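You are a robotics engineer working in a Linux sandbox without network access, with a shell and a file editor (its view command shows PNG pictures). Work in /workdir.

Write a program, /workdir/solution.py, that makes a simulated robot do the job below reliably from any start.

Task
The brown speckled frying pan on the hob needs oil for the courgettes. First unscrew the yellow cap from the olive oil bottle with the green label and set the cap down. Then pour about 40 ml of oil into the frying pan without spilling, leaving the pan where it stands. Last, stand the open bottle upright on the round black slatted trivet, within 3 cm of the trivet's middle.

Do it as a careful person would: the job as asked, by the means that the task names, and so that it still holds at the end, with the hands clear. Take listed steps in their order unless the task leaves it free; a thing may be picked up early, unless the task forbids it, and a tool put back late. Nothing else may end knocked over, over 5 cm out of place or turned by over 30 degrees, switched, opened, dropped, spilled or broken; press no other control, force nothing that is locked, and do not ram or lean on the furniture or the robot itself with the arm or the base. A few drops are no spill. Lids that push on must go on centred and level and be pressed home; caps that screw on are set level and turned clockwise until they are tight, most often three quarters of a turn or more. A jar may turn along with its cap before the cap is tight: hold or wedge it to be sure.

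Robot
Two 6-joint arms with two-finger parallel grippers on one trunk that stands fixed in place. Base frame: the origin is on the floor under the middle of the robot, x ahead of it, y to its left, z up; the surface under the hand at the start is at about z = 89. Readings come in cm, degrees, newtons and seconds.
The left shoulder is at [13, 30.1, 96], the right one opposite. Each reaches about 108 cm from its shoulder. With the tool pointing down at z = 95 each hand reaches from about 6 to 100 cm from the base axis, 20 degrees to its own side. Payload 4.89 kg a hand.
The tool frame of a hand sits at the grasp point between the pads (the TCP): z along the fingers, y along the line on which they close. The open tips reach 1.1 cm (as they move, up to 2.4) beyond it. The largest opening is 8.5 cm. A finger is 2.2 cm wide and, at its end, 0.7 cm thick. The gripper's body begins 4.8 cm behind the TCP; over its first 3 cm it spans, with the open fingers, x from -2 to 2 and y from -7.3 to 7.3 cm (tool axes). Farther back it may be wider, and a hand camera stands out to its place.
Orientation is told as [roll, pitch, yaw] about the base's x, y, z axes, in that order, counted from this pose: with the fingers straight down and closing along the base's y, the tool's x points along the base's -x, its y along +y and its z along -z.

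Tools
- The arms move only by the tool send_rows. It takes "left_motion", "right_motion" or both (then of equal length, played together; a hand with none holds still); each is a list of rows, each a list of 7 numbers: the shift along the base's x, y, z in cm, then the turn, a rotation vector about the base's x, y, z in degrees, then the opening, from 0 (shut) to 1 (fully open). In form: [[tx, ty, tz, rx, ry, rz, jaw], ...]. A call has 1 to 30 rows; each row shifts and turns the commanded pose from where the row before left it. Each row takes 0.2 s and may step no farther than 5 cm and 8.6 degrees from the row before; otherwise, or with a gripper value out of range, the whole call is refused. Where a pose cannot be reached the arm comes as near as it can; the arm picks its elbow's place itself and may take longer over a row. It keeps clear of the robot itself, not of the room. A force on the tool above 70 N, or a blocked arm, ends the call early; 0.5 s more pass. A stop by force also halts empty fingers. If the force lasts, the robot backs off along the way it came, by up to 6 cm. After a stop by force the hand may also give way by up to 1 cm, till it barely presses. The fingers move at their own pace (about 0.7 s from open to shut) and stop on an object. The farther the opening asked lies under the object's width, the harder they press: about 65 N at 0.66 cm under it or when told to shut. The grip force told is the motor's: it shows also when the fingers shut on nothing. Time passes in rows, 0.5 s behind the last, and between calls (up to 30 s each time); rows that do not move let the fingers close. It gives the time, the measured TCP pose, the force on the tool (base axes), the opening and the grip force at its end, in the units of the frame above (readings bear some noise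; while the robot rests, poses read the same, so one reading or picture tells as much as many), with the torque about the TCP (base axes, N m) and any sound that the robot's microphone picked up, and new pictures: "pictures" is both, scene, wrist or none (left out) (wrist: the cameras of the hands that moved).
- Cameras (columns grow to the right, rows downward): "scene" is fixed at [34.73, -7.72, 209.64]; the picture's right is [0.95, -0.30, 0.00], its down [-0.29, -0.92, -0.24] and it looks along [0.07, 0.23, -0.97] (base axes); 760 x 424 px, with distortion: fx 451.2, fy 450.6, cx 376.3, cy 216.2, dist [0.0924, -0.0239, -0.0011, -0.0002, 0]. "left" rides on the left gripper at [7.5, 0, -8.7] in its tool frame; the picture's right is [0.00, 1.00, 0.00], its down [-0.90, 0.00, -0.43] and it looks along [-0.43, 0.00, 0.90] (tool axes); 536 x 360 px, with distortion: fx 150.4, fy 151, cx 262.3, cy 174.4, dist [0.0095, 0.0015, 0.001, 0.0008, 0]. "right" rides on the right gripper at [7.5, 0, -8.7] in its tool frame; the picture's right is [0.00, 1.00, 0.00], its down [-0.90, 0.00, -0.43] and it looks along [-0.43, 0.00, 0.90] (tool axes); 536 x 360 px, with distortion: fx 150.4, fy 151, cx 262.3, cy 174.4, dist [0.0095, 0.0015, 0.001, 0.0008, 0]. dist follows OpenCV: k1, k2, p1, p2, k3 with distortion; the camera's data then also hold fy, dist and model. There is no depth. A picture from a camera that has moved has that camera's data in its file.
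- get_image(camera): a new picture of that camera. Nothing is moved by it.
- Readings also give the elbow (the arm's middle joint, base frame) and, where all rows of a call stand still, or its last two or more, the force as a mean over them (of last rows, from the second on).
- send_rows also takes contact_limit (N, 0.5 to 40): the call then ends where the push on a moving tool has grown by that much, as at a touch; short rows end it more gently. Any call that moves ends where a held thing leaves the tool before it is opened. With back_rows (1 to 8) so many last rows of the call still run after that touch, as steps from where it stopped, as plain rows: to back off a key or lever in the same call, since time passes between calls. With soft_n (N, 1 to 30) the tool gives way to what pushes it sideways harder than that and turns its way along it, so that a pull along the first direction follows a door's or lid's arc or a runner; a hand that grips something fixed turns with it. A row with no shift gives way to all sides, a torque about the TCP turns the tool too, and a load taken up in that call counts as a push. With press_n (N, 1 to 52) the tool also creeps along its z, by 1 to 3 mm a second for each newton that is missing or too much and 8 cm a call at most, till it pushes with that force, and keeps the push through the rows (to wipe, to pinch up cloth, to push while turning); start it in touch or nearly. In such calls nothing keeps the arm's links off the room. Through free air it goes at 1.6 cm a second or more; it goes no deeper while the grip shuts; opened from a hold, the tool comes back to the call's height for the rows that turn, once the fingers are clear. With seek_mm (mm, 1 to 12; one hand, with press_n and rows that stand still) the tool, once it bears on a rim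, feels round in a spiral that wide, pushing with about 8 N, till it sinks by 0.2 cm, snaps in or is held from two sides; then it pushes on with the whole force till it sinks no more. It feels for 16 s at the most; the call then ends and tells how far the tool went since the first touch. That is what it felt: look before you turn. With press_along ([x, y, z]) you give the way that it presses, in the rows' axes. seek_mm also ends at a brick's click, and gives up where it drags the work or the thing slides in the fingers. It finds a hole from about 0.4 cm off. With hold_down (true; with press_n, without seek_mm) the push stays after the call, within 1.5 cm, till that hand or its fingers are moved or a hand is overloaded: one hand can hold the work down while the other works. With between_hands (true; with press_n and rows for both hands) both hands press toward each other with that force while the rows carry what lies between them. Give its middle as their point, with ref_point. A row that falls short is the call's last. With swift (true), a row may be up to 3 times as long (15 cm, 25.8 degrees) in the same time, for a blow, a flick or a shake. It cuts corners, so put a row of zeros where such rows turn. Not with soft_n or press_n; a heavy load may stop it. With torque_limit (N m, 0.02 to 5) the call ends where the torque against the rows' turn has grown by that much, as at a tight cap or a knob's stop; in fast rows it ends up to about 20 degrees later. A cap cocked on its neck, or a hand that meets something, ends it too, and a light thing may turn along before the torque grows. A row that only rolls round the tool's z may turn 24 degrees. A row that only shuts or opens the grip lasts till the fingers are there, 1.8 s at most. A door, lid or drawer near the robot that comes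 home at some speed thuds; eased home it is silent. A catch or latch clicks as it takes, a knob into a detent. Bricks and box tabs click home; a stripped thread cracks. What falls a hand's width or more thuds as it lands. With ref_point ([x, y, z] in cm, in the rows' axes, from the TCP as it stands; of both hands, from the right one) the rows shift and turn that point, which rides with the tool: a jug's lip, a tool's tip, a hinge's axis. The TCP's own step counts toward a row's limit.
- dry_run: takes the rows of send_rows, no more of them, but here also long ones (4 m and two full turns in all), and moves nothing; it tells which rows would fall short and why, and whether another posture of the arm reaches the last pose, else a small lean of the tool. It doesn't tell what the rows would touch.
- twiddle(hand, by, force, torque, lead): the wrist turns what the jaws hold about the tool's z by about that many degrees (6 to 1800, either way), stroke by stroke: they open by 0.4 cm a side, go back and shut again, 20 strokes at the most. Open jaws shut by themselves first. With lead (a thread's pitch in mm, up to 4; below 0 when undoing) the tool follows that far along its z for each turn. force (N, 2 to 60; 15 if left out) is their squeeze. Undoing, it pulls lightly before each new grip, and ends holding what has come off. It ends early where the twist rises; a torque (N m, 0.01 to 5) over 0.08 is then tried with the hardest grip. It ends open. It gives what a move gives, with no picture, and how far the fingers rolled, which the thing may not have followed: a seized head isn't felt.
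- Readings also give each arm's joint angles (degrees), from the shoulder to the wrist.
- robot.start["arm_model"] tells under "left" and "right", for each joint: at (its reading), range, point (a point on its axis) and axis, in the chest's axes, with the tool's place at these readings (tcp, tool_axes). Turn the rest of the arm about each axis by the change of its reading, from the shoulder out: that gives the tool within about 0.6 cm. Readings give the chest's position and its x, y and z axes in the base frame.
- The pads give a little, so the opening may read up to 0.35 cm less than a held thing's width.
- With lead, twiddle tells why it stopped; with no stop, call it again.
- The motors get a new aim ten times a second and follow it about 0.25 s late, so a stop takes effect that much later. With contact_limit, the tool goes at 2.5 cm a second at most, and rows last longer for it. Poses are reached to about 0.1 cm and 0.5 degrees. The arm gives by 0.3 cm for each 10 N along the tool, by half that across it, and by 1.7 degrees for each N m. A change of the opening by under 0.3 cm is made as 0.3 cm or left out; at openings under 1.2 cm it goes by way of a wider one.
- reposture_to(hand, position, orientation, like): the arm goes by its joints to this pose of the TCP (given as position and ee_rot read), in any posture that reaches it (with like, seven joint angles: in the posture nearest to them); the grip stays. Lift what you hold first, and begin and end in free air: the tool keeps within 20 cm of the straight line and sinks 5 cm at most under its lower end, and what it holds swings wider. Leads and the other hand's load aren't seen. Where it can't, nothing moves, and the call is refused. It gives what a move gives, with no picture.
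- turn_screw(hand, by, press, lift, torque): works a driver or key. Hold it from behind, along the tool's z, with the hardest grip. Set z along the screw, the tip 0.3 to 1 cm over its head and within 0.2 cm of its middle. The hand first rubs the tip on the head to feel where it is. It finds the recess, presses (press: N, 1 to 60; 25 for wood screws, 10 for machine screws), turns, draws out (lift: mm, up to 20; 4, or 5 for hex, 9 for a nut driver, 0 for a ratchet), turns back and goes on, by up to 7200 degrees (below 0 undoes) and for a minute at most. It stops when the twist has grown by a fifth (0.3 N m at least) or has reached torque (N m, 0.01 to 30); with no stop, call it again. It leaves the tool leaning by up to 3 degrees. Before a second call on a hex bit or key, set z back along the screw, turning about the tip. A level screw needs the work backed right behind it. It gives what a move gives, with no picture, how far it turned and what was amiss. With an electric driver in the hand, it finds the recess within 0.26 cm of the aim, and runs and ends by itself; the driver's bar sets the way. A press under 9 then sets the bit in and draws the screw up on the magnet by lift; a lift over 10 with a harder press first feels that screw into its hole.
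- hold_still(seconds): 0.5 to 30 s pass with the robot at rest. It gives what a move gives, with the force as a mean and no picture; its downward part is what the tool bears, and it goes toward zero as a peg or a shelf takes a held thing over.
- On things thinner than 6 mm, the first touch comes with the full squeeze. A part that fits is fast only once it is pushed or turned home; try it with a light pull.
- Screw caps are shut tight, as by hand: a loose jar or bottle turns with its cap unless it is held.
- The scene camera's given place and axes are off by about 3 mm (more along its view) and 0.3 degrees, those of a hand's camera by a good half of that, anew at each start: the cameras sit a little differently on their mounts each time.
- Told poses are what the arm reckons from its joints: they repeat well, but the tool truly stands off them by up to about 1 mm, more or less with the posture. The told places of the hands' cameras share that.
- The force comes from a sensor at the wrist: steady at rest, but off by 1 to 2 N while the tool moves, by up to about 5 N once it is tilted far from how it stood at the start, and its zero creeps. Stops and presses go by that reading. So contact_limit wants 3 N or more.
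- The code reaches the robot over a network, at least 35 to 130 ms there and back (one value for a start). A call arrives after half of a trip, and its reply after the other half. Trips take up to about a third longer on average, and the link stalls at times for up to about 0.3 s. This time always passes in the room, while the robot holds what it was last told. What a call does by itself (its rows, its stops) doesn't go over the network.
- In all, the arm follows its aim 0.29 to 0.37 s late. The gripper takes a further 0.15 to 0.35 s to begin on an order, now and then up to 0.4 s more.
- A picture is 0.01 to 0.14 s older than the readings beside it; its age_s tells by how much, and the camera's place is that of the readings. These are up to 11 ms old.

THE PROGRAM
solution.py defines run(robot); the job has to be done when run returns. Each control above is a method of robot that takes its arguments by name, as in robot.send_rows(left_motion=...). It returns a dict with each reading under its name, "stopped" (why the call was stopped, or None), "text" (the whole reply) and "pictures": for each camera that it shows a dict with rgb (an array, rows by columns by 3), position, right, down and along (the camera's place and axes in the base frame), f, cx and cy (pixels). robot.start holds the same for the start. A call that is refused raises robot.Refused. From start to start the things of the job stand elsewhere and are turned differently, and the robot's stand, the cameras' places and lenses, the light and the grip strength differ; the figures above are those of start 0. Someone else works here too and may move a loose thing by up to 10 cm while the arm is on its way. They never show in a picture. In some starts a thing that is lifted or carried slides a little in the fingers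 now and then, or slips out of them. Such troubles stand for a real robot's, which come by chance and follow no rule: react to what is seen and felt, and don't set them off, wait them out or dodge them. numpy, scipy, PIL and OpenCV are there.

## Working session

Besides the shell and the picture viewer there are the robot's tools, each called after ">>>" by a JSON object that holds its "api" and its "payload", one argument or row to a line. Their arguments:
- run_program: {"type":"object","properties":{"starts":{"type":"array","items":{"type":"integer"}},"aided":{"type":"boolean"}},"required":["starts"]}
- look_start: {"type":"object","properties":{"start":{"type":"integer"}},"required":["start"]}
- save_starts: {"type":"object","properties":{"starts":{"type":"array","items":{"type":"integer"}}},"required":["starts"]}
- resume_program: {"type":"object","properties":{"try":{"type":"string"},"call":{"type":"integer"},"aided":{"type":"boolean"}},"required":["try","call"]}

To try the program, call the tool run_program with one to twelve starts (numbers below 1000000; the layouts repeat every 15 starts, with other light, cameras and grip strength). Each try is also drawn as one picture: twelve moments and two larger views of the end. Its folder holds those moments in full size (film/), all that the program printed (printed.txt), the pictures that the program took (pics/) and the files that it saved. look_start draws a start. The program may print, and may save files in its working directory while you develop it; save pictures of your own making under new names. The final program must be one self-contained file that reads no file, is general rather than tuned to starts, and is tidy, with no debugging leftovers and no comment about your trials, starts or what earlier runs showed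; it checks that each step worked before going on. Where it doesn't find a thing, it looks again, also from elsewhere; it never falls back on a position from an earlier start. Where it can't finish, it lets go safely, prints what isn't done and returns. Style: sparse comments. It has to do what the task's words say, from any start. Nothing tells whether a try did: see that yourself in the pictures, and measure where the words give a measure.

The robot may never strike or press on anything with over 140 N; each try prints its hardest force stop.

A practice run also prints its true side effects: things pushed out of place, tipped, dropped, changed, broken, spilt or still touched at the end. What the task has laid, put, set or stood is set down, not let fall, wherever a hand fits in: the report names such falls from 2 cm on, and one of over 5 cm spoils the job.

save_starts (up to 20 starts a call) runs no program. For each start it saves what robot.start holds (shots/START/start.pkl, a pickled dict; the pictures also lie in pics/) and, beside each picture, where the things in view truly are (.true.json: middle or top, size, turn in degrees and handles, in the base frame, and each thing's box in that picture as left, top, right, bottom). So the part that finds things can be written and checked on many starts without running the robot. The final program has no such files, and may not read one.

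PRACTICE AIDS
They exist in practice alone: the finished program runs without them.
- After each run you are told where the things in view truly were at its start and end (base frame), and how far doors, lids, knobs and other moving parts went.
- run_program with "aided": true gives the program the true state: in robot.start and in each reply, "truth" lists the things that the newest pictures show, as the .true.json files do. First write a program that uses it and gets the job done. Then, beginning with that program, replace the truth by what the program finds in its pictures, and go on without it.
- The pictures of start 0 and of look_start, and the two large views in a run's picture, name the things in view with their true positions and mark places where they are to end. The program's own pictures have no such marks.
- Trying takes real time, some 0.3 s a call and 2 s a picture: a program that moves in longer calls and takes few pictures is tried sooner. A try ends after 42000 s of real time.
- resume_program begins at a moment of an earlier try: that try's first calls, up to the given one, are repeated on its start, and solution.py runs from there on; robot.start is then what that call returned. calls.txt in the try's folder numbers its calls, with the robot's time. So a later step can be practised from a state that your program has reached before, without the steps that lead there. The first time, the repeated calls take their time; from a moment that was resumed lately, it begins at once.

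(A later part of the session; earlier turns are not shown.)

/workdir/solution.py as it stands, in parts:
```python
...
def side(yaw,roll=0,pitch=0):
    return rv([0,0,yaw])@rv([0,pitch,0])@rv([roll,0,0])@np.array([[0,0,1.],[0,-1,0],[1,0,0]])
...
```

```bash
cd /workdir/dev; cat > core.py <<'E'
import warnings

import cv2
import numpy as np
from scipy.spatial.transform import Rotation

UP = np.array([0.0, 0.0, 1.0])
TOOL_DOWN = np.diag([-1.0, 1.0, -1.0])
TOOL_LEVEL = np.array([[0.0, 0.0, 1.0], [0.0, -1.0, 0.0], [1.0, 0.0, 0.0]])


class Trouble(Exception):
    pass


def turn(axes, *angles):
    return Rotation.from_euler(axes, angles if len(angles) > 1 else angles[0], degrees=True).as_matrix()


def from_above(yaw=0.0, pitch=0.0):
    return turn('ZY', yaw, pitch) @ TOOL_DOWN


def from_side(yaw, tilt=0.0, pitch=0.0):
    return turn('ZYX', yaw, pitch, -tilt) @ TOOL_LEVEL


def at(xy, z):
    return np.array([xy[0], xy[1], z], float)


def gap(a, b):
    return float(np.hypot(a[0] - b[0], a[1] - b[1]))


def project(pic, points):
    q = (np.asarray(points, float) - pic['position']) @ np.array([pic['right'], pic['down'], pic['along']]).T
    depth = np.maximum(q[..., 2], 1e-3)
    x, y = q[..., 0] / depth, q[..., 1] / depth
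    k1, k2, p1, p2, k3 = pic['dist']
    r2 = np.minimum(x * x + y * y, 9.0)
    gain = 1 + r2 * (k1 + r2 * (k2 + r2 * k3))
    u = x * gain + 2 * p1 * x * y + p2 * (r2 + 2 * x * x)
    v = y * gain + p1 * (r2 + 2 * y * y) + 2 * p2 * x * y
    pixels = np.stack([pic['f'] * u + pic['cx'], pic['fy'] * v + pic['cy']], -1)
    pixels[(q[..., 2] < 1) | (r2 > 6)] = -1e4
    return pixels.astype(np.float32)


class Hand:
    def __init__(self, robot, name, state):
        self.robot, self.name, self.state = robot, name, state
        self.jaw = 1.0

    def read(self, key):
        return np.array(self.state[f'{self.name}_{key}'], float)

    @property
    def pos(self):
        return self.read('position')

    @property
    def rot(self):
        return turn('xyz', *self.read('ee_rot')) @ TOOL_DOWN

    @property
    def width(self):
        return float(self.read('gripper_width'))

    def call(self, tool, **args):
        self.state.update(getattr(self.robot, tool)(**args))
        return self.state['stopped']

    def rows(self, poses, step=4.0, swing=7.0):
        rows, (p, r) = [], (self.pos, self.rot)
        for pos, rot in poses:
            shift = np.asarray(pos, float) - p
            spin = Rotation.from_matrix(rot @ r.T).as_rotvec(degrees=True)
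            n = int(max(1, np.ceil(np.linalg.norm(shift) / step), np.ceil(np.linalg.norm(spin) / swing)))
            rows += [[*(shift / n), *(spin / n), self.jaw]] * n
            p, r = pos, rot
        return rows

    def send(self, rows, **options):
        for i in range(0, len(rows), 30):
            part = [[float(v) for v in row] for row in rows[i:i + 30]]
            if self.call('send_rows', **{f'{self.name}_motion': part}, **options):
                break
        return self.state['stopped']

    def go(self, *poses, step=4.0, swing=7.0, **options):
        stopped = self.send(self.rows(poses, step, swing), **options)
        if stopped or np.linalg.norm(self.pos - poses[-1][0]) > 1.5:
            raise Trouble(f'the {self.name} hand did not get through ({stopped or "out of reach"})')

    def lower(self, z, force):
        return self.send(self.rows([(at(self.pos, z), self.rot)], step=0.3), contact_limit=force)

    def grip(self, jaw):
        self.jaw = jaw
        self.send([[0, 0, 0, 0, 0, 0, jaw]])

    def load(self):
        self.call('hold_still', seconds=0.5)
        return -self.read('mean force')[2]

    def look(self):
        pic = dict(self.robot.get_image(camera=self.name)['pictures'][self.name])
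        pic.update({key: np.array(pic[key], float) for key in ('position', 'right', 'down', 'along')})
        return pic

    def reposture(self, pos, rot, like):
        with warnings.catch_warnings():
            warnings.simplefilter('ignore')
            angles = Rotation.from_matrix(rot @ TOOL_DOWN.T).as_euler('xyz', degrees=True)
        if self.call('reposture_to', hand=self.name, position=list(pos), orientation=angles.tolist(), like=like):
            raise Trouble(f'the {self.name} arm could not change its posture')
E
cat > d1.py <<'E'

import json
TR = {}
LOG = []
def _note(r):
    for t in r.get('truth') or []:
        c = t.get('top') or t.get('centre')
        if t['name'] in ('lid', 'trivet', 'frying pan', 'olive oil bottle'):
            if t['name'] in ('trivet', 'frying pan') and t['name'] in TR and gap(c, TR[t['name']]) > 0.3: print('MOVED', t['name'], TR[t['name']], c)
            TR[t['name']] = np.array(c, float)
def look(h, tag):
    r = h.robot.get_image(camera=h.name); _note(r)
    pic = dict(r['pictures'][h.name]); pic.update({k: np.array(pic[k], float) for k in ('position', 'right', 'down', 'along')})
    LOG.append((tag, h.name, pic, {k: v.copy() for k, v in TR.items()}, h.state['clock'], h.width))
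    return pic
def brief(tag, h):
    s = h.state; n = h.name
    print(tag, 't', s['clock'], s[n+'_position'], 'F', s[n+'_contact_force'], 'w', s[n+'_gripper_width'], 'q', np.round(s[n+'_joint angles']).astype(int).tolist(), 'lid', TR.get('lid'), s['stopped'])
PIVOT = np.array([0.0, 13.0])
def level(xy, z):
    return at(xy, z), from_side(np.degrees(np.arctan2(xy[1] - PIVOT[1], xy[0] - PIVOT[0])))
def behind(xy, d):
    u = np.asarray(xy[:2]) - PIVOT
    return np.asarray(xy[:2]) - d * u / np.linalg.norm(u)
def puddle(pic, empty, c):
    g = np.arange(-12, 12, 0.15); X, Y = np.meshgrid(g + c[0], g + c[1], indexing='ij')
    def feat(p):
        uv = project(p, np.stack([X, Y, np.full_like(X, 94.2)], -1))
        im = cv2.GaussianBlur(cv2.remap(p['rgb'], uv[..., 0], uv[..., 1], cv2.INTER_LINEAR).astype(np.float32), (0, 0), 2) + 3
        return np.log(im[..., 1] / im[..., 2]), (im[..., 0] / im[..., 1] > 1.1)
    (f1, m1), (f0, m0) = feat(pic), feat(empty)
    ok = (cv2.erode((m0).astype(np.uint8), np.ones((7, 7))) > 0) & (np.hypot(X - c[0], Y - c[1]) < 11)
    x, y, v = X[ok][::3], Y[ok][::3], np.clip((f1 - f0)[ok][::3], -.1, .3); best = (0, 0, 0, 0)
    for cx in np.arange(-2.5, 2.6, .25) + c[0]:
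        for cy in np.arange(-2.5, 2.6, .25) + c[1]:
            r = np.hypot(x - cx, y - cy); o = np.argsort(r); s = np.cumsum(v[o] - 0.11); k = np.argmax(s)
            if s[k] > best[0]: best = (s[k], cx - c[0], cy - c[1], r[o][k])
    print('   puddle', np.round(best, 2))
    return np.pi * best[3] ** 2 * 0.31 if best[0] > 3 else 0
def work(robot):
    state = dict(robot.start); _note(robot.start)
    L, R = Hand(robot, 'left', state), Hand(robot, 'right', state)
    PARK = (at((38, -34), 128), from_above())
    R.go((at((43, -12), 130), from_above())); look(R, 'r1'); R.go(PARK); look(R, 'r2')
    L.go((at((43, 32), 133), from_above())); look(L, 's1')
    L.go((at((62, 30), 129), from_above(0, -35))); look(L, 'pan')
    L.go((at((43, 15), 133), from_above())); look(L, 's2')
    L.go((at((43, 0), 133), from_above())); look(L, 's3')
    sh = TR['frying pan'][:2] - [85.6, 43.0]; pan = np.array([94.5, 39.6]) + sh
    for _ in range(3):
        cap = TR['lid'].copy(); L.go((at(cap, 127), from_above(90))); look(L, 'hover'); brief('hover', L)
        if gap(cap, TR['lid']) > .3: print('MOVED cap at hover', cap, TR['lid']); continue
        L.go((at(cap, 116.3), from_above(90)), step=2, contact_limit=8); look(L, 'atcap')
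        if gap(cap, TR['lid']) < .3: break
        print('MOVED cap in descent', cap, TR['lid']); L.go((at(cap, 127), from_above(90)))
    look(R, 'r3')
    g = np.stack(np.meshgrid(np.arange(25, 60, .5), np.arange(-30, 25, .5)), -1).reshape(-1, 2)
    ok = (g[:, 0] < 46.2 + sh[0]) & (np.hypot(*(g - TR['trivet'][:2]).T) > 14.3)
    st = g[ok][np.argmin(np.hypot(*(g[ok] - [47, 9]).T))]; print('station', st)
    f0 = L.load(); L.grip(0); look(L, 'held'); brief('capgrip', L)
    t = np.linspace(0, 1, 30)[:, None]; lift = 3.3 if np.hypot(*(cap[:2] + (st - cap[:2]) * t - TR['trivet'][:2]).T).min() < 13.8 else 1.8
    L.go((at(cap, 116.3 + lift), from_above(90)), step=.6); print('weight by cap', L.load() - f0, lift)
    L.go((at(st, 116.3 + lift), from_above(0)), step=1.5, swing=5); look(L, 'carried'); brief('carried', L)
    L.lower(115, 9); brief('down', L); L.grip(1); B = L.pos[:2]
    L.go((at(B, 128), from_above(0))); look(L, 'left-behind')
    L.go((at((38, 10), 130), from_above(0)))
    L.reposture([45, 5, 130], from_side(-20), [37, -12, 0, 99, -4, -107, 0]); look(R, 'r4')
    if gap(B, TR['lid']) > .5: print('MOVED at station', B, TR['lid'])
    B = TR['lid'][:2].copy()
    L.go(level(B + [-2, -15], 124)); brief('beside', L)
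    L.go(level(B + [-2, -15], 102), step=2, contact_limit=10)
    L.go(level(B + [-10, -10], 102), level(behind(B, 10), 102), step=2.5); brief('pre', L)
    R.go((at(B, 127), from_above(90))); look(L, 'pre'); look(R, 'rhover')
    if gap(B, TR['lid']) > .5: print('MOVED at pre', B, TR['lid']); B = TR['lid'][:2].copy(); L.go(level(behind(B, 10), 102))
    L.go(level(B, 102), step=1, contact_limit=4); f0 = L.load(); L.grip(0); brief('sidegrip', L); look(R, 'rhover2')
    R.go((at(TR['lid'], 116.6), from_above(90)), step=2, contact_limit=8); c0 = R.load()
    R.call('twiddle', hand='right', by=-900, force=60, torque=2.5, lead=-3); R.jaw = 0; brief('tw', R)
    R.go((R.pos + 4 * UP, R.rot), step=1); print('cap load', R.load() - c0); look(R, 'capoff'); brief('capup', R)
    ok = (g[:, 0] < 46 + sh[0]) & (g[:, 0] > 27 + sh[0]) & (np.hypot(*(g - TR['trivet'][:2]).T) > 14) & (np.hypot(*(g - B).T) > 16) & (g[:, 1] < B[1] - 14) & ((g[:, 1] > -23 + sh[1]) | (abs(g[:, 0] - 38.6 - sh[0]) > 8.5))
    cp = g[ok][np.argmin(np.hypot(*(g[ok] - [42, -20]).T))]; print('cap place', cp)
    R.go((at(cp, 121), from_above(90))); look(R, 'capover')
    R.go((at(cp, 96), from_above(90))); R.lower(89.5, 4); brief('capdown', R); R.grip(.6)
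    R.go((at(cp, 104), from_above(90))); look(R, 'capset'); R.jaw = 1
    R.go((at(cp, 122), from_above(90)), PARK); look(R, 'r5')
    L.go(level(B, 104), step=1); W = L.load() - f0; print('weight', W); look(L, 'lifted')
    lane = pan[1] - 15
    L.go(level(B, 108), level((52, max(B[1], 14)), 118), (at((62, lane), 121), from_side(-5)), (at((pan[0] - 18, lane), 121), from_side(-12)), step=2.5); brief('lane', L)
    aim = pan + [-1.5, -0.5]
    def over(tilt, pitch, back, z):
        rot = from_side(-12, tilt, pitch)
        return at(aim - back * np.array([.978, -.208]) - 14.8 * rot[:2, 0], z), rot
    L.go(over(50, 10, 12, 116), step=2.5, swing=5); look(L, 'pan2')
    LOOK = over(58, 20, 4, 110.5)
    L.go(LOOK, step=2, swing=5); L.load(); empty = look(L, 'empty'); brief('look', L)
    th = float(np.clip(91.5 - (W - 7.15) * 5 - 7, 64, 100)); V = 0
    for k in range(22):
        still = [[0, 0, 0, 0, 0, 0, 0]]
        rows = L.rows([over(th - 9, 8, 0, 108.5)], 2, 7); n = len(rows)
        allr = L.rows([over(th - 9, 8, 0, 108.5), over(th, 8, 0, 108.5), over(th - 9, 8, 0, 108.5), LOOK], 2, 7)
        m = len(L.rows([over(th - 9, 8, 0, 108.5), over(th, 8, 0, 108.5)], 2, 7))
        st_ = L.send(allr[:m] + still * 8 + allr[m:] + still * 2)
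        pic = look(L, 'pulse %.2f' % th); v = puddle(pic, empty, aim); print('PULSE', round(th, 2), round(v, 1), L.width, L.read('mean force')[2], state['clock'], st_)
        if st_: raise Trouble(st_)
        dv = v - V; V = v
        if V > 37: break
        want = min(14, 40 - V)
        th += 2 if V == 0 else np.clip((want - dv) / 6 + dv / 25, -3, 2.5)
    L.go(over(50, 10, 12, 116), step=2.5, swing=5); look(L, 'pan3')
    L.go((at((pan[0] - 18, lane), 121), from_side(-12)), (at((62, lane), 121), from_side(-5)), level((52, max(B[1], 14)), 118), level(B, 107), step=2.5)
    for _ in range(3):
        T = TR['trivet'].copy()
        R.go((at((T[0] + 4, T[1] - 25), 122), from_above())); look(R, 'triv1')
        L.go(level(T, 106.5), step=2); look(R, 'triv2')
        if gap(T, TR['trivet']) < .5: break
    L.lower(102, 6); brief('ontrivet', L); look(R, 'triv3'); L.grip(1)
    L.go(level(behind(T, 10), L.pos[2]), step=1.5); look(L, 'end'); look(R, 'end'); brief('end', L); print(TR)
def run(robot):
    import pickle, traceback
    try: work(robot)
    except Exception: traceback.print_exc(); print(traceback.format_exc())
    pickle.dump(LOG, open('log.pkl', 'wb'))
E
cat core.py d1.py > ../solution.py; python -c "import sys; sys.path.insert(0,'/workdir'); import solution as s; import kin; import numpy as np; print(np.abs(s.from_side(10,30,5)-kin.side(10,-30,5)).max(), s.from_above(0,-35)[:,2])"
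```

```text
2.220446049250313e-16 [ 0.57357644  0.         -0.81915204]
```

>>> {"api": "run_program", "payload": {
  "starts": [1,4],
  "aided": true
}}

```text
start 1: the program ran to its end; ended at 190 s after 94 calls; force stops 0; side effects: none; picture: runs/012_start1/film.png
truly, at the start (base frame, cm): olive oil bottle middle [43.8, 30.2, 102.9], turned -122.0 degrees; frying pan middle [95.6, 43.0, 97.2], turned 159.0 degrees; trivet top [50.7, -0.1, 90.8], turned -24.0 degrees; lid middle [43.8, 30.2, 116.1], turned -122.0 degrees; yellow gas valve middle [57.0, 55.8, 116.8], turned to 0.0 degrees (shut 0.0, open 90.0); trivet middle [50.7, -0.1, 89.9], turned -24.0 degrees; front right knob middle [65.4, 0.4, 91.7], turned to 0.0 degrees (shut 0.0, open 170.0)
truly, at the end (base frame, cm): olive oil bottle middle [52.4, -0.4, 104.7], turned 150.0 degrees; frying pan middle [95.6, 43.0, 97.2], turned 159.0 degrees; trivet top [50.7, -0.1, 90.8], turned -24.0 degrees; trivet middle [50.7, -0.1, 89.9], turned -24.0 degrees; lid middle [41.9, -20.5, 90.0], turned -39.0 degrees; oven temperature dial middle [31.7, -0.6, 79.6], turned to 0.0 degrees (shut 0.0, open 260.0); front right knob middle [65.4, 0.4, 91.7], turned to 0.0 degrees (shut 0.0, open 170.0); back right knob middle [65.4, 8.4, 91.7], turned to 0.0 degrees (shut 0.0, open 170.0); middle knob middle [65.4, 16.4, 91.7], turned to 0.0 degrees (shut 0.0, open 170.0); straight courgette middle [48.6, -39.9, 91.5], turned -90.0 degrees; courgette slice middle [69.6, -37.2, 92.7], turned -118.0 degrees; back left knob middle [65.4, 24.4, 91.7], turned to 0.0 degrees (shut 0.0, open 170.0); courgette slice middle [71.7, -36.5, 92.6], turned -128.0 degrees; courgette slice middle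 [72.5, -36.4, 92.5], turned -128.0 degrees; courgette slice middle [69.1, -40.2, 92.2], turned -133.0 degrees; courgette slice middle [68.2, -42.9, 91.3], turned -73.0 degrees
truly, parts that move: yellow gas valve turns from 0 (shut) to 90 (open) degrees: 0 at the start, 0 to 0 on the way, 0 at the end; front right knob turns from 0 (shut) to 170 (open) degrees: 0 at the start, 0 to 0 on the way, 0 at the end; front left knob turns from 0 (shut) to 170 (open) degrees: 0 at the start, 0 to 0 on the way, 0 at the end; back left knob turns from 0 (shut) to 170 (open) degrees: 0 at the start, 0 to 0 on the way, 0 at the end; middle knob turns from 0 (shut) to 170 (open) degrees: 0 at the start, 0 to 0 on the way, 0 at the end; back right knob turns from 0 (shut) to 170 (open) degrees: 0 at the start, 0 to 0 on the way, 0 at the end; oven mode dial turns from 0 (shut) to 270 (open) degrees: 0 at the start, 0 to 0 on the way, 0 at the end; oven temperature dial turns from 0 (shut) to 260 (open) degrees: 0 at the start, 0 to 0 on the way, 0 at the end
he force on the tool changed by as much as was asked; the commanded pose now lies on the row's line, as far along as the tool got
MOVED at station [45.95 13.44] [ 46.5  13.5 116.1]
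beside t 42.4 [44.46, -1.61, 124.0] F [-2.1, 1.4, 1.5] w 8.52 q [47, -3, 0, 99, 6, -119, 0] lid [ 46.5  13.5 116.1] None
pre t 54.1 [36.44, 13.4, 102.0] F [-2.1, 1.2, 1.1] w 8.52 q [51, -4, 0, 136, 42, -141, 0] lid [ 46.5  13.5 116.1] None
sidegrip t 65.6 [46.6, 13.51, 101.98] F [-3.6, 2.4, 1.4] w 7.52 q [36, 2, 0, 131, 42, -127, 0] lid [ 46.5  13.5 116.1] None
tw t 93.5 [46.4, 13.53, 117.45] F [0.3, -0.2, 0.1] w 3.24 q [43, 26, 0, 52, 79, 90, -147] lid [ 46.5  13.5 116.2] it has come off its thread and is still held
cap load 0.7
capup t 96.1 [46.39, 13.52, 121.44] F [-0.2, -0.4, -0.1] w 3.24 q [43, 28, 0, 44, 72, 90, -147] lid [ 46.4  13.5 120.9] None
cap place [ 42. -20.]
capdown t 106.3 [42.01, -19.93, 91.35] F [0.4, -0.1, 1.3] w 3.16 q [13, -2, 0, 128, 126, 90, -77] lid [ 42.1 -20.  120.7] stopped in row 18 (right hand): the force on the tool changed by as much as was asked; the commanded pose now lies on the row's line, as far along as the tool got
weight 7.81
lane t 121.4 [86.56, 24.6, 120.99] F [-2.3, 1.6, -6.0] w 7.48 q [-1, 24, 0, 71, 6, -77, 0] lid [ 41.9 -20.5  90. ] None
look t 127.2 [93.83, 28.17, 110.51] F [-1.5, 1.4, -7.2] w 7.48 q [-4, 43, 0, 45, -22, -75, 53] lid [ 41.9 -20.5  90. ] None
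   puddle [0 0 0 0]
PULSE 81.2 0 7.48 -6.61 132.4 None
   puddle [0 0 0 0]
PULSE 83.2 0 7.48 -6.98 138.5 None
   puddle [0 0 0 0]
PULSE 85.2 0 7.4 -6.8 143.8 None
   puddle [0 0 0 0]
PULSE 87.2 0 7.4 -7.5 149.0 None
   puddle [0 0 0 0]
PULSE 89.2 0 7.4 -7.02 154.4 None
   puddle [106.48   0.5    1.5    3.95]
PULSE 91.2 15.2 7.32 -6.59 159.8 None
   puddle [214.67   0.     1.     5.43]
PULSE 91.61 28.7 7.32 -6.66 165.9 None
   puddle [ 2.8474e+02 -2.5000e-01  1.0000e+00  6.2900e+00]
PULSE 91.78 38.5 7.28 -6.6 171.2 None
ontrivet t 186.4 [50.73, -0.09, 105.61] F [-1.8, 1.7, -3.2] w 7.28 q [41, 10, 0, 115, 35, -116, 0] lid [ 41.9 -20.5  90. ] stopped in row 6 (left hand): the force on the tool changed by as much as was asked; the commanded pose now lies on the row's line, as far along as the tool got
end t 190.1 [40.92, 2.43, 105.59] F [-1.9, 1.9, 1.3] w 8.52 q [49, 1, 0, 125, 36, -124, 0] lid [ 41.9 -20.5  90. ] None
{'olive oil bottle': array([ 52.4,  -0.4, 104.7]), 'frying pan': array([95.6, 43. , 97.2]), 'trivet': array([50.7, -0.1, 89.9]), 'lid': array([ 41.9, -20.5,  90. ])}

start 4: the program ran to its end; ended at 184 s after 91 calls; force stops 0; side effects: none; picture: runs/012_start4/film.png
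truly, at the start (base frame, cm): olive oil bottle middle [35.6, 49.0, 102.9], turned 52.0 degrees; frying pan middle [85.6, 48.0, 97.2], turned 159.0 degrees; trivet top [41.6, 17.4, 90.8], turned -175.0 degrees; lid middle [35.6, 49.0, 116.1], turned 52.0 degrees; yellow gas valve middle [47.0, 60.8, 116.8], turned to 0.0 degrees (shut 0.0, open 90.0); front left knob middle [55.4, 37.4, 91.7], turned to 0.0 degrees (shut 0.0, open 170.0); back left knob middle [55.4, 29.4, 91.7], turned to 0.0 degrees (shut 0.0, open 170.0); front right knob middle [55.4, 5.4, 91.7], turned to 0.0 degrees (shut 0.0, open 170.0); trivet middle [41.6, 17.4, 89.9], turned -175.0 degrees; steel lid middle [71.3, -0.8, 103.8], turned -90.0 degrees; middle knob middle [55.4, 21.4, 91.7], turned to 0.0 degrees (shut 0.0, open 170.0)
truly, at the end (base frame, cm): olive oil bottle middle [41.5, 17.4, 104.7], turned -20.0 degrees; frying pan middle [85.6, 48.0, 97.2], turned 159.0 degrees; trivet middle [41.6, 17.4, 89.9], turned -175.0 degrees; back right knob middle [55.4, 13.4, 91.7], turned to 0.0 degrees (shut 0.0, open 170.0); middle knob middle [55.4, 21.4, 91.7], turned to 0.0 degrees (shut 0.0, open 170.0); front right knob middle [55.4, 5.4, 91.7], turned to 0.0 degrees (shut 0.0, open 170.0); back left knob middle [55.4, 29.4, 91.7], turned to 0.0 degrees (shut 0.0, open 170.0); steel lid middle [71.3, -0.8, 103.8], turned -90.0 degrees; lid middle [41.9, -17.5, 90.0], turned 142.0 degrees; front left knob middle [55.4, 37.4, 91.7], turned to 0.0 degrees (shut 0.0, open 170.0); oven mode dial middle [21.7, 38.4, 79.6], turned to 0.0 degrees (shut 0.0, open 270.0); steel pot middle [71.3, -0.8, 97.7], turned -87.0 degrees; courgette slice middle [59.6, -32.2, 92.7], turned -118.0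 degrees; courgette slice middle [61.7, -31.5, 92.6], turned -128.0 degrees; straight courgette middle [38.6, -34.9, 91.5], turned -90.0 degrees; fork middle [64.0, -23.5, 90.1], turned 2.0 degrees
truly, parts that move: yellow gas valve turns from 0 (shut) to 90 (open) degrees: 0 at the start, 0 to 0 on the way, 0 at the end; front left knob turns from 0 (shut) to 170 (open) degrees: 0 at the start, 0 to 0 on the way, 0 at the end; back left knob turns from 0 (shut) to 170 (open) degrees: 0 at the start, 0 to 0 on the way, 0 at the end; front right knob turns from 0 (shut) to 170 (open) degrees: 0 at the start, 0 to 0 on the way, 0 at the end; middle knob turns from 0 (shut) to 170 (open) degrees: 0 at the start, 0 to 0 on the way, 0 at the end; back right knob turns from 0 (shut) to 170 (open) degrees: 0 at the start, 0 to 0 on the way, 0 at the end; oven mode dial turns from 0 (shut) to 270 (open) degrees: 0 at the start, 0 to 0 on the way, 0 at the end; oven temperature dial turns from 0 (shut) to 260 (open) degrees: 0 at the start, 0 to 0 on the way, 0 at the end
6 119.3] None
down t 36.4 [46.16, 3.54, 116.39] F [-0.2, -0.1, -4.9] w 3.23 q [30, 6, 0, 80, 87, 90, 30] lid [ 46.1   3.6 119.3] stopped in row 14 (left hand): the force on the tool changed by as much as was asked; the commanded pose now lies on the row's line, as far along as the tool got
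beside t 47.2 [44.1, -11.49, 124.01] F [-5.6, 2.4, -2.8] w 8.51 q [51, 6, 0, 91, 6, -112, 0] lid [ 46.2   3.5 116.1] None
pre t 59.1 [36.4, 5.51, 101.98] F [-6.4, 1.1, -2.9] w 8.51 q [54, 1, 0, 132, 43, -132, 0] lid [ 46.2   3.5 116.1] None
sidegrip t 70.3 [46.22, 3.53, 101.98] F [-7.3, 1.9, -3.0] w 7.49 q [43, 8, 0, 124, 42, -121, 0] lid [ 46.2   3.5 116.1] None
tw t 97.7 [46.17, 3.52, 117.48] F [0.9, -0.1, -0.2] w 3.2 q [36, 14, 0, 70, 84, 90, -154] lid [ 46.2   3.5 116.2] it has come off its thread and is still held
cap load -0.06
capup t 100.3 [46.19, 3.52, 121.46] F [1.3, -0.6, 0.4] w 3.2 q [36, 15, 0, 62, 78, 90, -154] lid [ 46.2   3.6 121. ] None
cap place [ 42.  -17.5]
capdown t 110.3 [42.04, -17.45, 91.36] F [0.6, 0.4, 0.8] w 3.2 q [16, 0, 0, 126, 126, 90, -74] lid [ 41.9 -17.5 120.5] stopped in row 18 (right hand): the force on the tool changed by as much as was asked; the commanded pose now lies on the row's line, as far along as the tool got
weight 6.719999999999999
lane t 125.7 [76.56, 29.61, 121.03] F [-6.6, 1.3, -10.0] w 7.49 q [-7, 9, 0, 91, 10, -71, 0] lid [ 41.9 -17.5  90. ] None
look t 131.5 [83.78, 33.2, 110.48] F [-4.8, 1.3, -9.4] w 7.49 q [-10, 26, 0, 72, -12, -70, 51] lid [ 41.9 -17.5  90. ] None
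   puddle [0 0 0 0]
PULSE 86.65 0 7.49 -9.4 136.6 None
   puddle [0 0 0 0]
PULSE 88.65 0 7.49 -9.52 141.8 None
   puddle [0 0 0 0]
PULSE 90.65 0 7.49 -9.51 147.0 None
   puddle [35.5   0.25 -0.25  2.44]
PULSE 92.65 5.8 7.49 -9.51 152.6 None
   puddle [196.63   0.5    0.25   5.06]
PULSE 94.25 24.9 7.49 -9.21 158.3 None
   puddle [265.23   0.5    0.5    6.37]
PULSE 94.16 39.6 7.49 -9.28 164.0 None
ontrivet t 180.1 [41.6, 17.35, 103.8] F [-6.7, 1.2, -7.3] w 7.49 q [40, -6, 0, 134, 38, -136, 0] lid [ 41.9 -17.5  90. ] stopped in row 12 (left hand): the force on the tool changed by as much as was asked; the commanded pose now lies on the row's line, as far along as the tool got
end t 183.6 [31.64, 16.38, 103.8] F [-6.7, 1.0, -2.7] w 8.51 q [58, -8, 0, 136, 38, -155, 0] lid [ 41.9 -17.5  90. ] None
{'olive oil bottle': array([ 41.5,  17.4, 104.7]), 'frying pan': array([85.6, 48. , 97.2]), 'trivet': array([41.6, 17.4, 89.9]), 'lid': array([ 41.9, -17.5,  90. ])}
```

```bash
cd /workdir; head -8 runs/012_start1/printed.txt | cut -c1-260; ls runs/012_start1; python - <<'E'
import pickle,numpy as np,cv2
L=pickle.load(open('/workdir/runs/012_start1/log.pkl','rb'))
for i,(tag,h,p,tr,t,w) in enumerate(L): print(i,tag,h,t,w,tr['olive oil bottle'],np.round(p['position'],1))
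E
cat > dev/show.py <<'E'
import sys,pickle,numpy as np,cv2
cols,scale=int(sys.argv[1]),float(sys.argv[2]); ims=[]
for a in sys.argv[3:]:
    run,tags=a.split(':'); L=pickle.load(open(f'/workdir/runs/{run}/log.pkl','rb'))
    for t in tags.split(','):
        for i,e in enumerate(L):
            if str(i)==t or e[0]==t or (t.endswith('*') and e[0].startswith(t[:-1])):
                im=cv2.resize(e[2]['rgb'][...,::-1],None,fx=scale,fy=scale,interpolation=cv2.INTER_AREA).copy()
                cv2.putText(im,f'{run} {i} {e[0]} {e[1][0]}',(3,12),0,.42,(0,255,255),1); ims.append(im)
while len(ims)%cols: ims.append(ims[0]*0)
cv2.imwrite('/tmp/a.png',np.vstack([np.hstack(ims[i:i+cols]) for i in range(0,len(ims),cols)]))
E
python dev/show.py 4 0.74 012_start1:r1,s1,pan,s3,hover,atcap,pre,rhover,pan2,empty,25,26,triv1,triv2,triv3,capset
```

```text
hover t 14.4 [43.79, 30.27, 126.99] F [-0.1, -0.6, -0.2] w 8.52 q [-3, -13, 0, 83, 70, 90, 87] lid [ 43.8  30.2 116.1] None
station [46.  13.5]
capgrip t 22.7 [43.76, 30.2, 116.32] F [1.0, -0.2, 0.3] w 3.2 q [-2, -16, 0, 101, 84, 90, 87] lid [ 43.8  30.2 116.2] None
weight by cap 8.48 1.8
carried t 29.5 [45.95, 13.48, 118.03] F [-0.3, 0.2, -8.1] w 3.16 q [20, -3, 0, 87, 85, 90, 20] lid [ 46.   13.5 117.9] None
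down t 32.0 [46.0, 13.48, 116.38] F [-0.5, 0.2, -5.7] w 3.16 q [20, -3, 0, 90, 87, 90, 20] lid [ 46.   13.5 117.9] stopped in row 9 (left hand): the force on the tool changed by as much as was asked; the commanded pose now lies on the row's line, as far along 
MOVED at station [45.95 13.44] [ 46.5  13.5 116.1]
beside t 42.4 [44.46, -1.61, 124.0] F [-2.1, 1.4, 1.5] w 8.52 q [47, -3, 0, 99, 6, -119, 0] lid [ 46.5  13.5 116.1] None
calls.txt
film
film.png
log.pkl
pics
printed.txt
solution.py
0 r1 right 1.5 8.52 [ 43.8  30.2 102.9] [ 35.5 -12.1 138.7]
1 r2 right 3.5 8.52 [ 43.8  30.2 102.9] [ 30.6 -34.  136.7]
2 s1 left 5.1 8.52 [ 43.8  30.2 102.9] [ 35.5  31.8 141.7]
3 pan left 7.1 8.52 [ 43.8  30.2 102.9] [ 50.8  29.9 131.8]
4 s2 left 9.3 8.52 [ 43.8  30.2 102.9] [ 35.4  14.9 141.7]
5 s3 left 11.0 8.52 [ 43.8  30.2 102.9] [ 3.550e+01 -1.000e-01  1.417e+02]
6 hover left 14.4 8.52 [ 43.8  30.2 102.9] [ 43.6  22.7 135.7]
7 atcap left 19.5 8.52 [ 43.8  30.2 102.9] [ 43.7  22.6 125. ]
8 r3 right 19.5 8.52 [ 43.8  30.2 102.9] [ 30.6 -34.  136.7]
9 held left 22.7 3.2 [ 43.8  30.2 102.9] [ 43.8  22.6 125. ]
10 carried left 29.5 3.16 [ 46.2  13.5 104.6] [ 38.4  13.4 126.7]
11 left-behind left 34.8 8.52 [ 46.5  13.5 102.9] [ 38.4  13.4 136.8]
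12 r4 right 41.0 8.52 [ 46.5  13.5 102.9] [ 30.6 -34.  136.7]
13 pre left 57.4 8.52 [ 46.5  13.5 102.9] [ 27.7  13.3 109.5]
14 rhover right 57.4 8.52 [ 46.5  13.5 102.9] [ 46.6   6.  135.7]
15 rhover2 right 65.6 8.52 [ 46.5  13.5 102.9] [ 46.6   5.9 135.7]
16 capoff right 96.1 3.24 [ 46.4  13.5 102.9] [ 53.8  14.8 130.2]
17 capover right 99.9 3.2 [ 46.4  13.5 102.9] [ 42.1 -27.5 129.8]
18 capset right 109.1 5.12 [ 46.4  13.5 102.9] [ 42.  -27.6 112.7]
19 r5 right 113.5 8.52 [ 46.4  13.5 102.9] [ 30.5 -34.1 136.6]
20 lifted left 116.0 7.48 [ 46.3  13.5 104.9] [ 37.7  13.3 111.5]
21 pan2 left 124.3 7.48 [ 87.5  31.6 116.6] [ 81.   38.1 122.3]
22 empty left 127.2 7.48 [ 94.  29. 111.] [ 88.4  35.8 117.2]
23 pulse 81.20 left 132.4 7.48 [ 94.1  28.9 111. ] [ 88.4  35.8 117.2]
24 pulse 83.20 left 138.5 7.48 [ 94.1  28.9 110.9] [ 88.5  35.7 117.3]
25 pulse 85.20 left 143.8 7.4 [ 94.1  28.9 110.9] [ 88.4  35.8 117.2]
26 pulse 87.20 left 149.0 7.4 [ 94.1  28.8 111. ] [ 88.4  35.7 117.3]
27 pulse 89.20 left 154.4 7.4 [ 94.1  28.9 110.8] [ 88.5  35.8 117.2]
28 pulse 91.20 left 159.8 7.32 [ 94.2  28.8 110.8] [ 88.5  35.8 117.2]
29 pulse 91.61 left 165.9 7.32 [ 94.1  28.8 110.8] [ 88.4  35.8 117.2]
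30 pulse 91.78 left 171.2 7.28 [ 94.2  28.7 110.7] [ 88.5  35.8 117.2]
31 pan3 left 173.0 7.28 [ 87.6  31.3 116.3] [ 81.   38.  122.3]
32 triv1 right 182.2 8.52 [ 46.4  13.5 106.4] [ 47.1 -25.2 130.8]
33 triv2 right 184.6 8.52 [ 5.070e+01 -1.000e-01  1.058e+02] [ 47.2 -25.2 130.8]
34 triv3 right 186.4 8.52 [ 5.070e+01 -1.000e-01  1.049e+02] [ 47.2 -25.2 130.8]
35 end left 190.1 8.52 [ 52.4  -0.4 104.7] [ 32.4   4.5 113.1]
36 end right 190.1 8.52 [ 52.4  -0.4 104.7] [ 47.1 -25.2 130.8]
```

View /tmp/a.png

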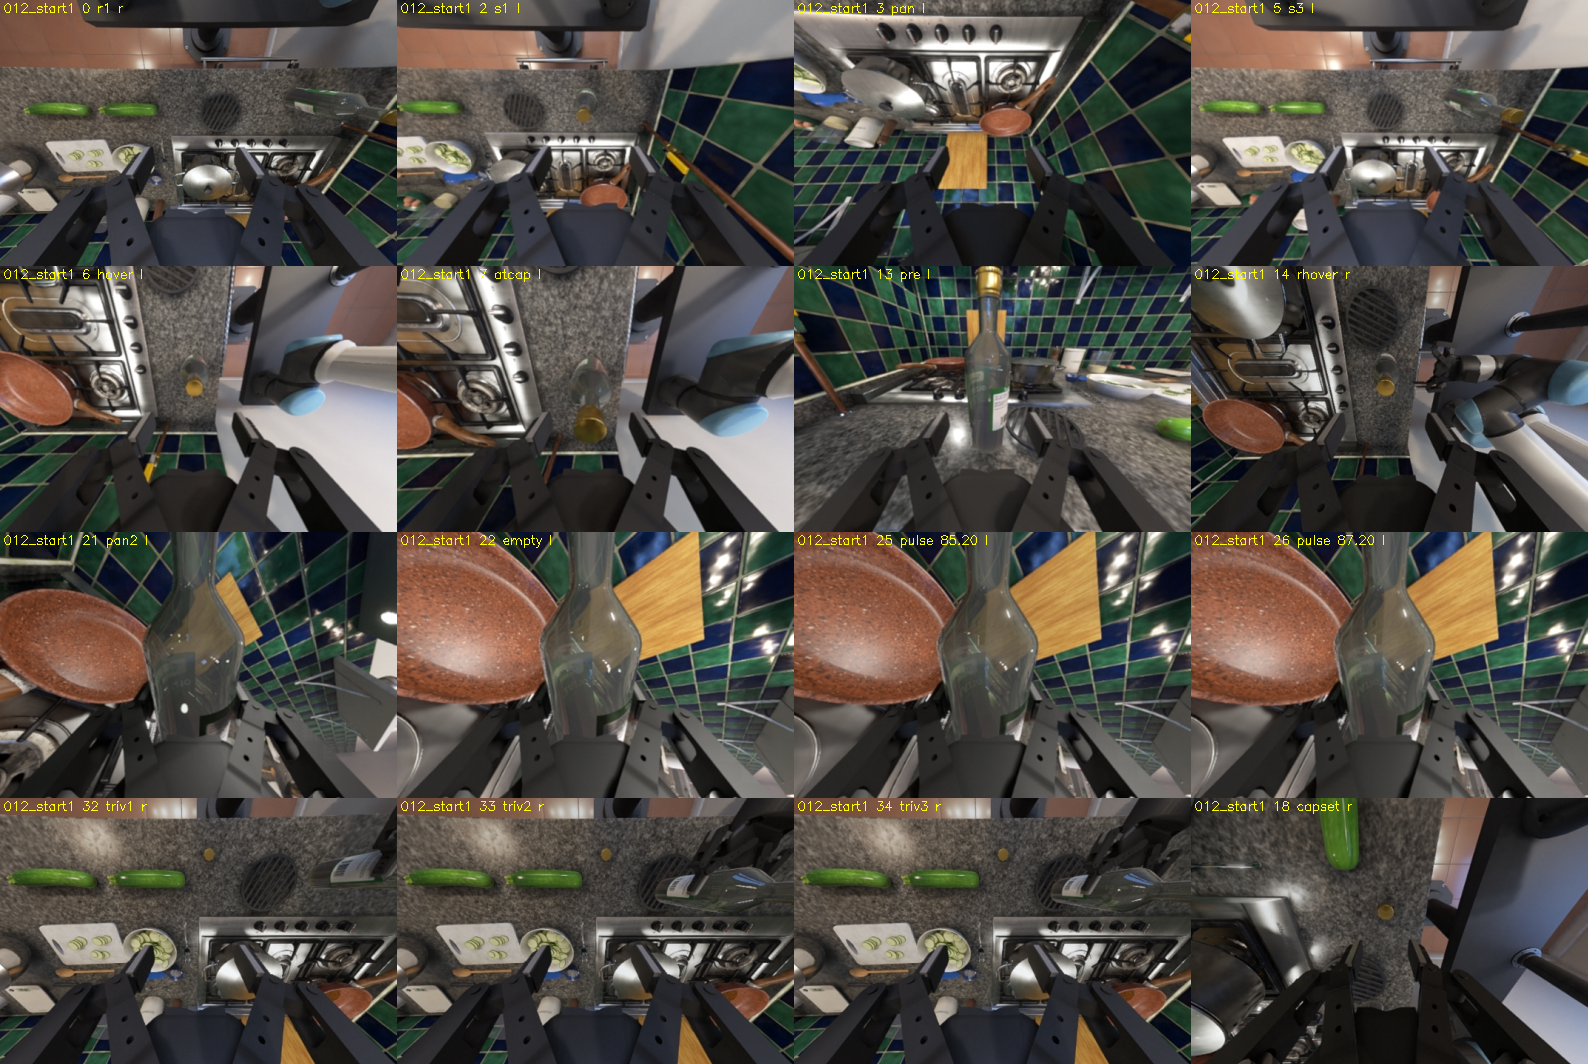

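```bash
cd /workdir/dev; python - <<'E'
s=open('d1.py').read()
s=s.replace("import json\n","import json, builtins\n_F=open('notes.txt','w')\ndef print(*a): builtins.print(*a,file=_F,flush=True)\n")
s=s.replace("            TR[t['name']] = np.array(c, float)","            if t['name'] == 'trivet' and 'top' not in t: c = [c[0], c[1], 90.8]\n            TR[t['name']] = np.array(c, float)\n            if 'tilt' in t: TR[t['name'] + ' tilt'] = np.array([t['tilt'], t['yaw']])")
s=s.replace("h.state['clock'], h.width))","h.state['clock'], {k: v for k, v in h.state.items() if k not in ('pictures', 'truth', 'text', 'arm_model')}))")
s=s.replace("traceback.print_exc(); print(traceback.format_exc())","builtins.print(traceback.format_exc()[-500:])")
s=s.replace("pickle.dump(LOG, open('log.pkl', 'wb'))","pickle.dump(LOG, open('log.pkl', 'wb'))")
open('d1.py','w').write(s)
E
cat core.py d1.py > ../solution.py
```

```text
(no output)
```

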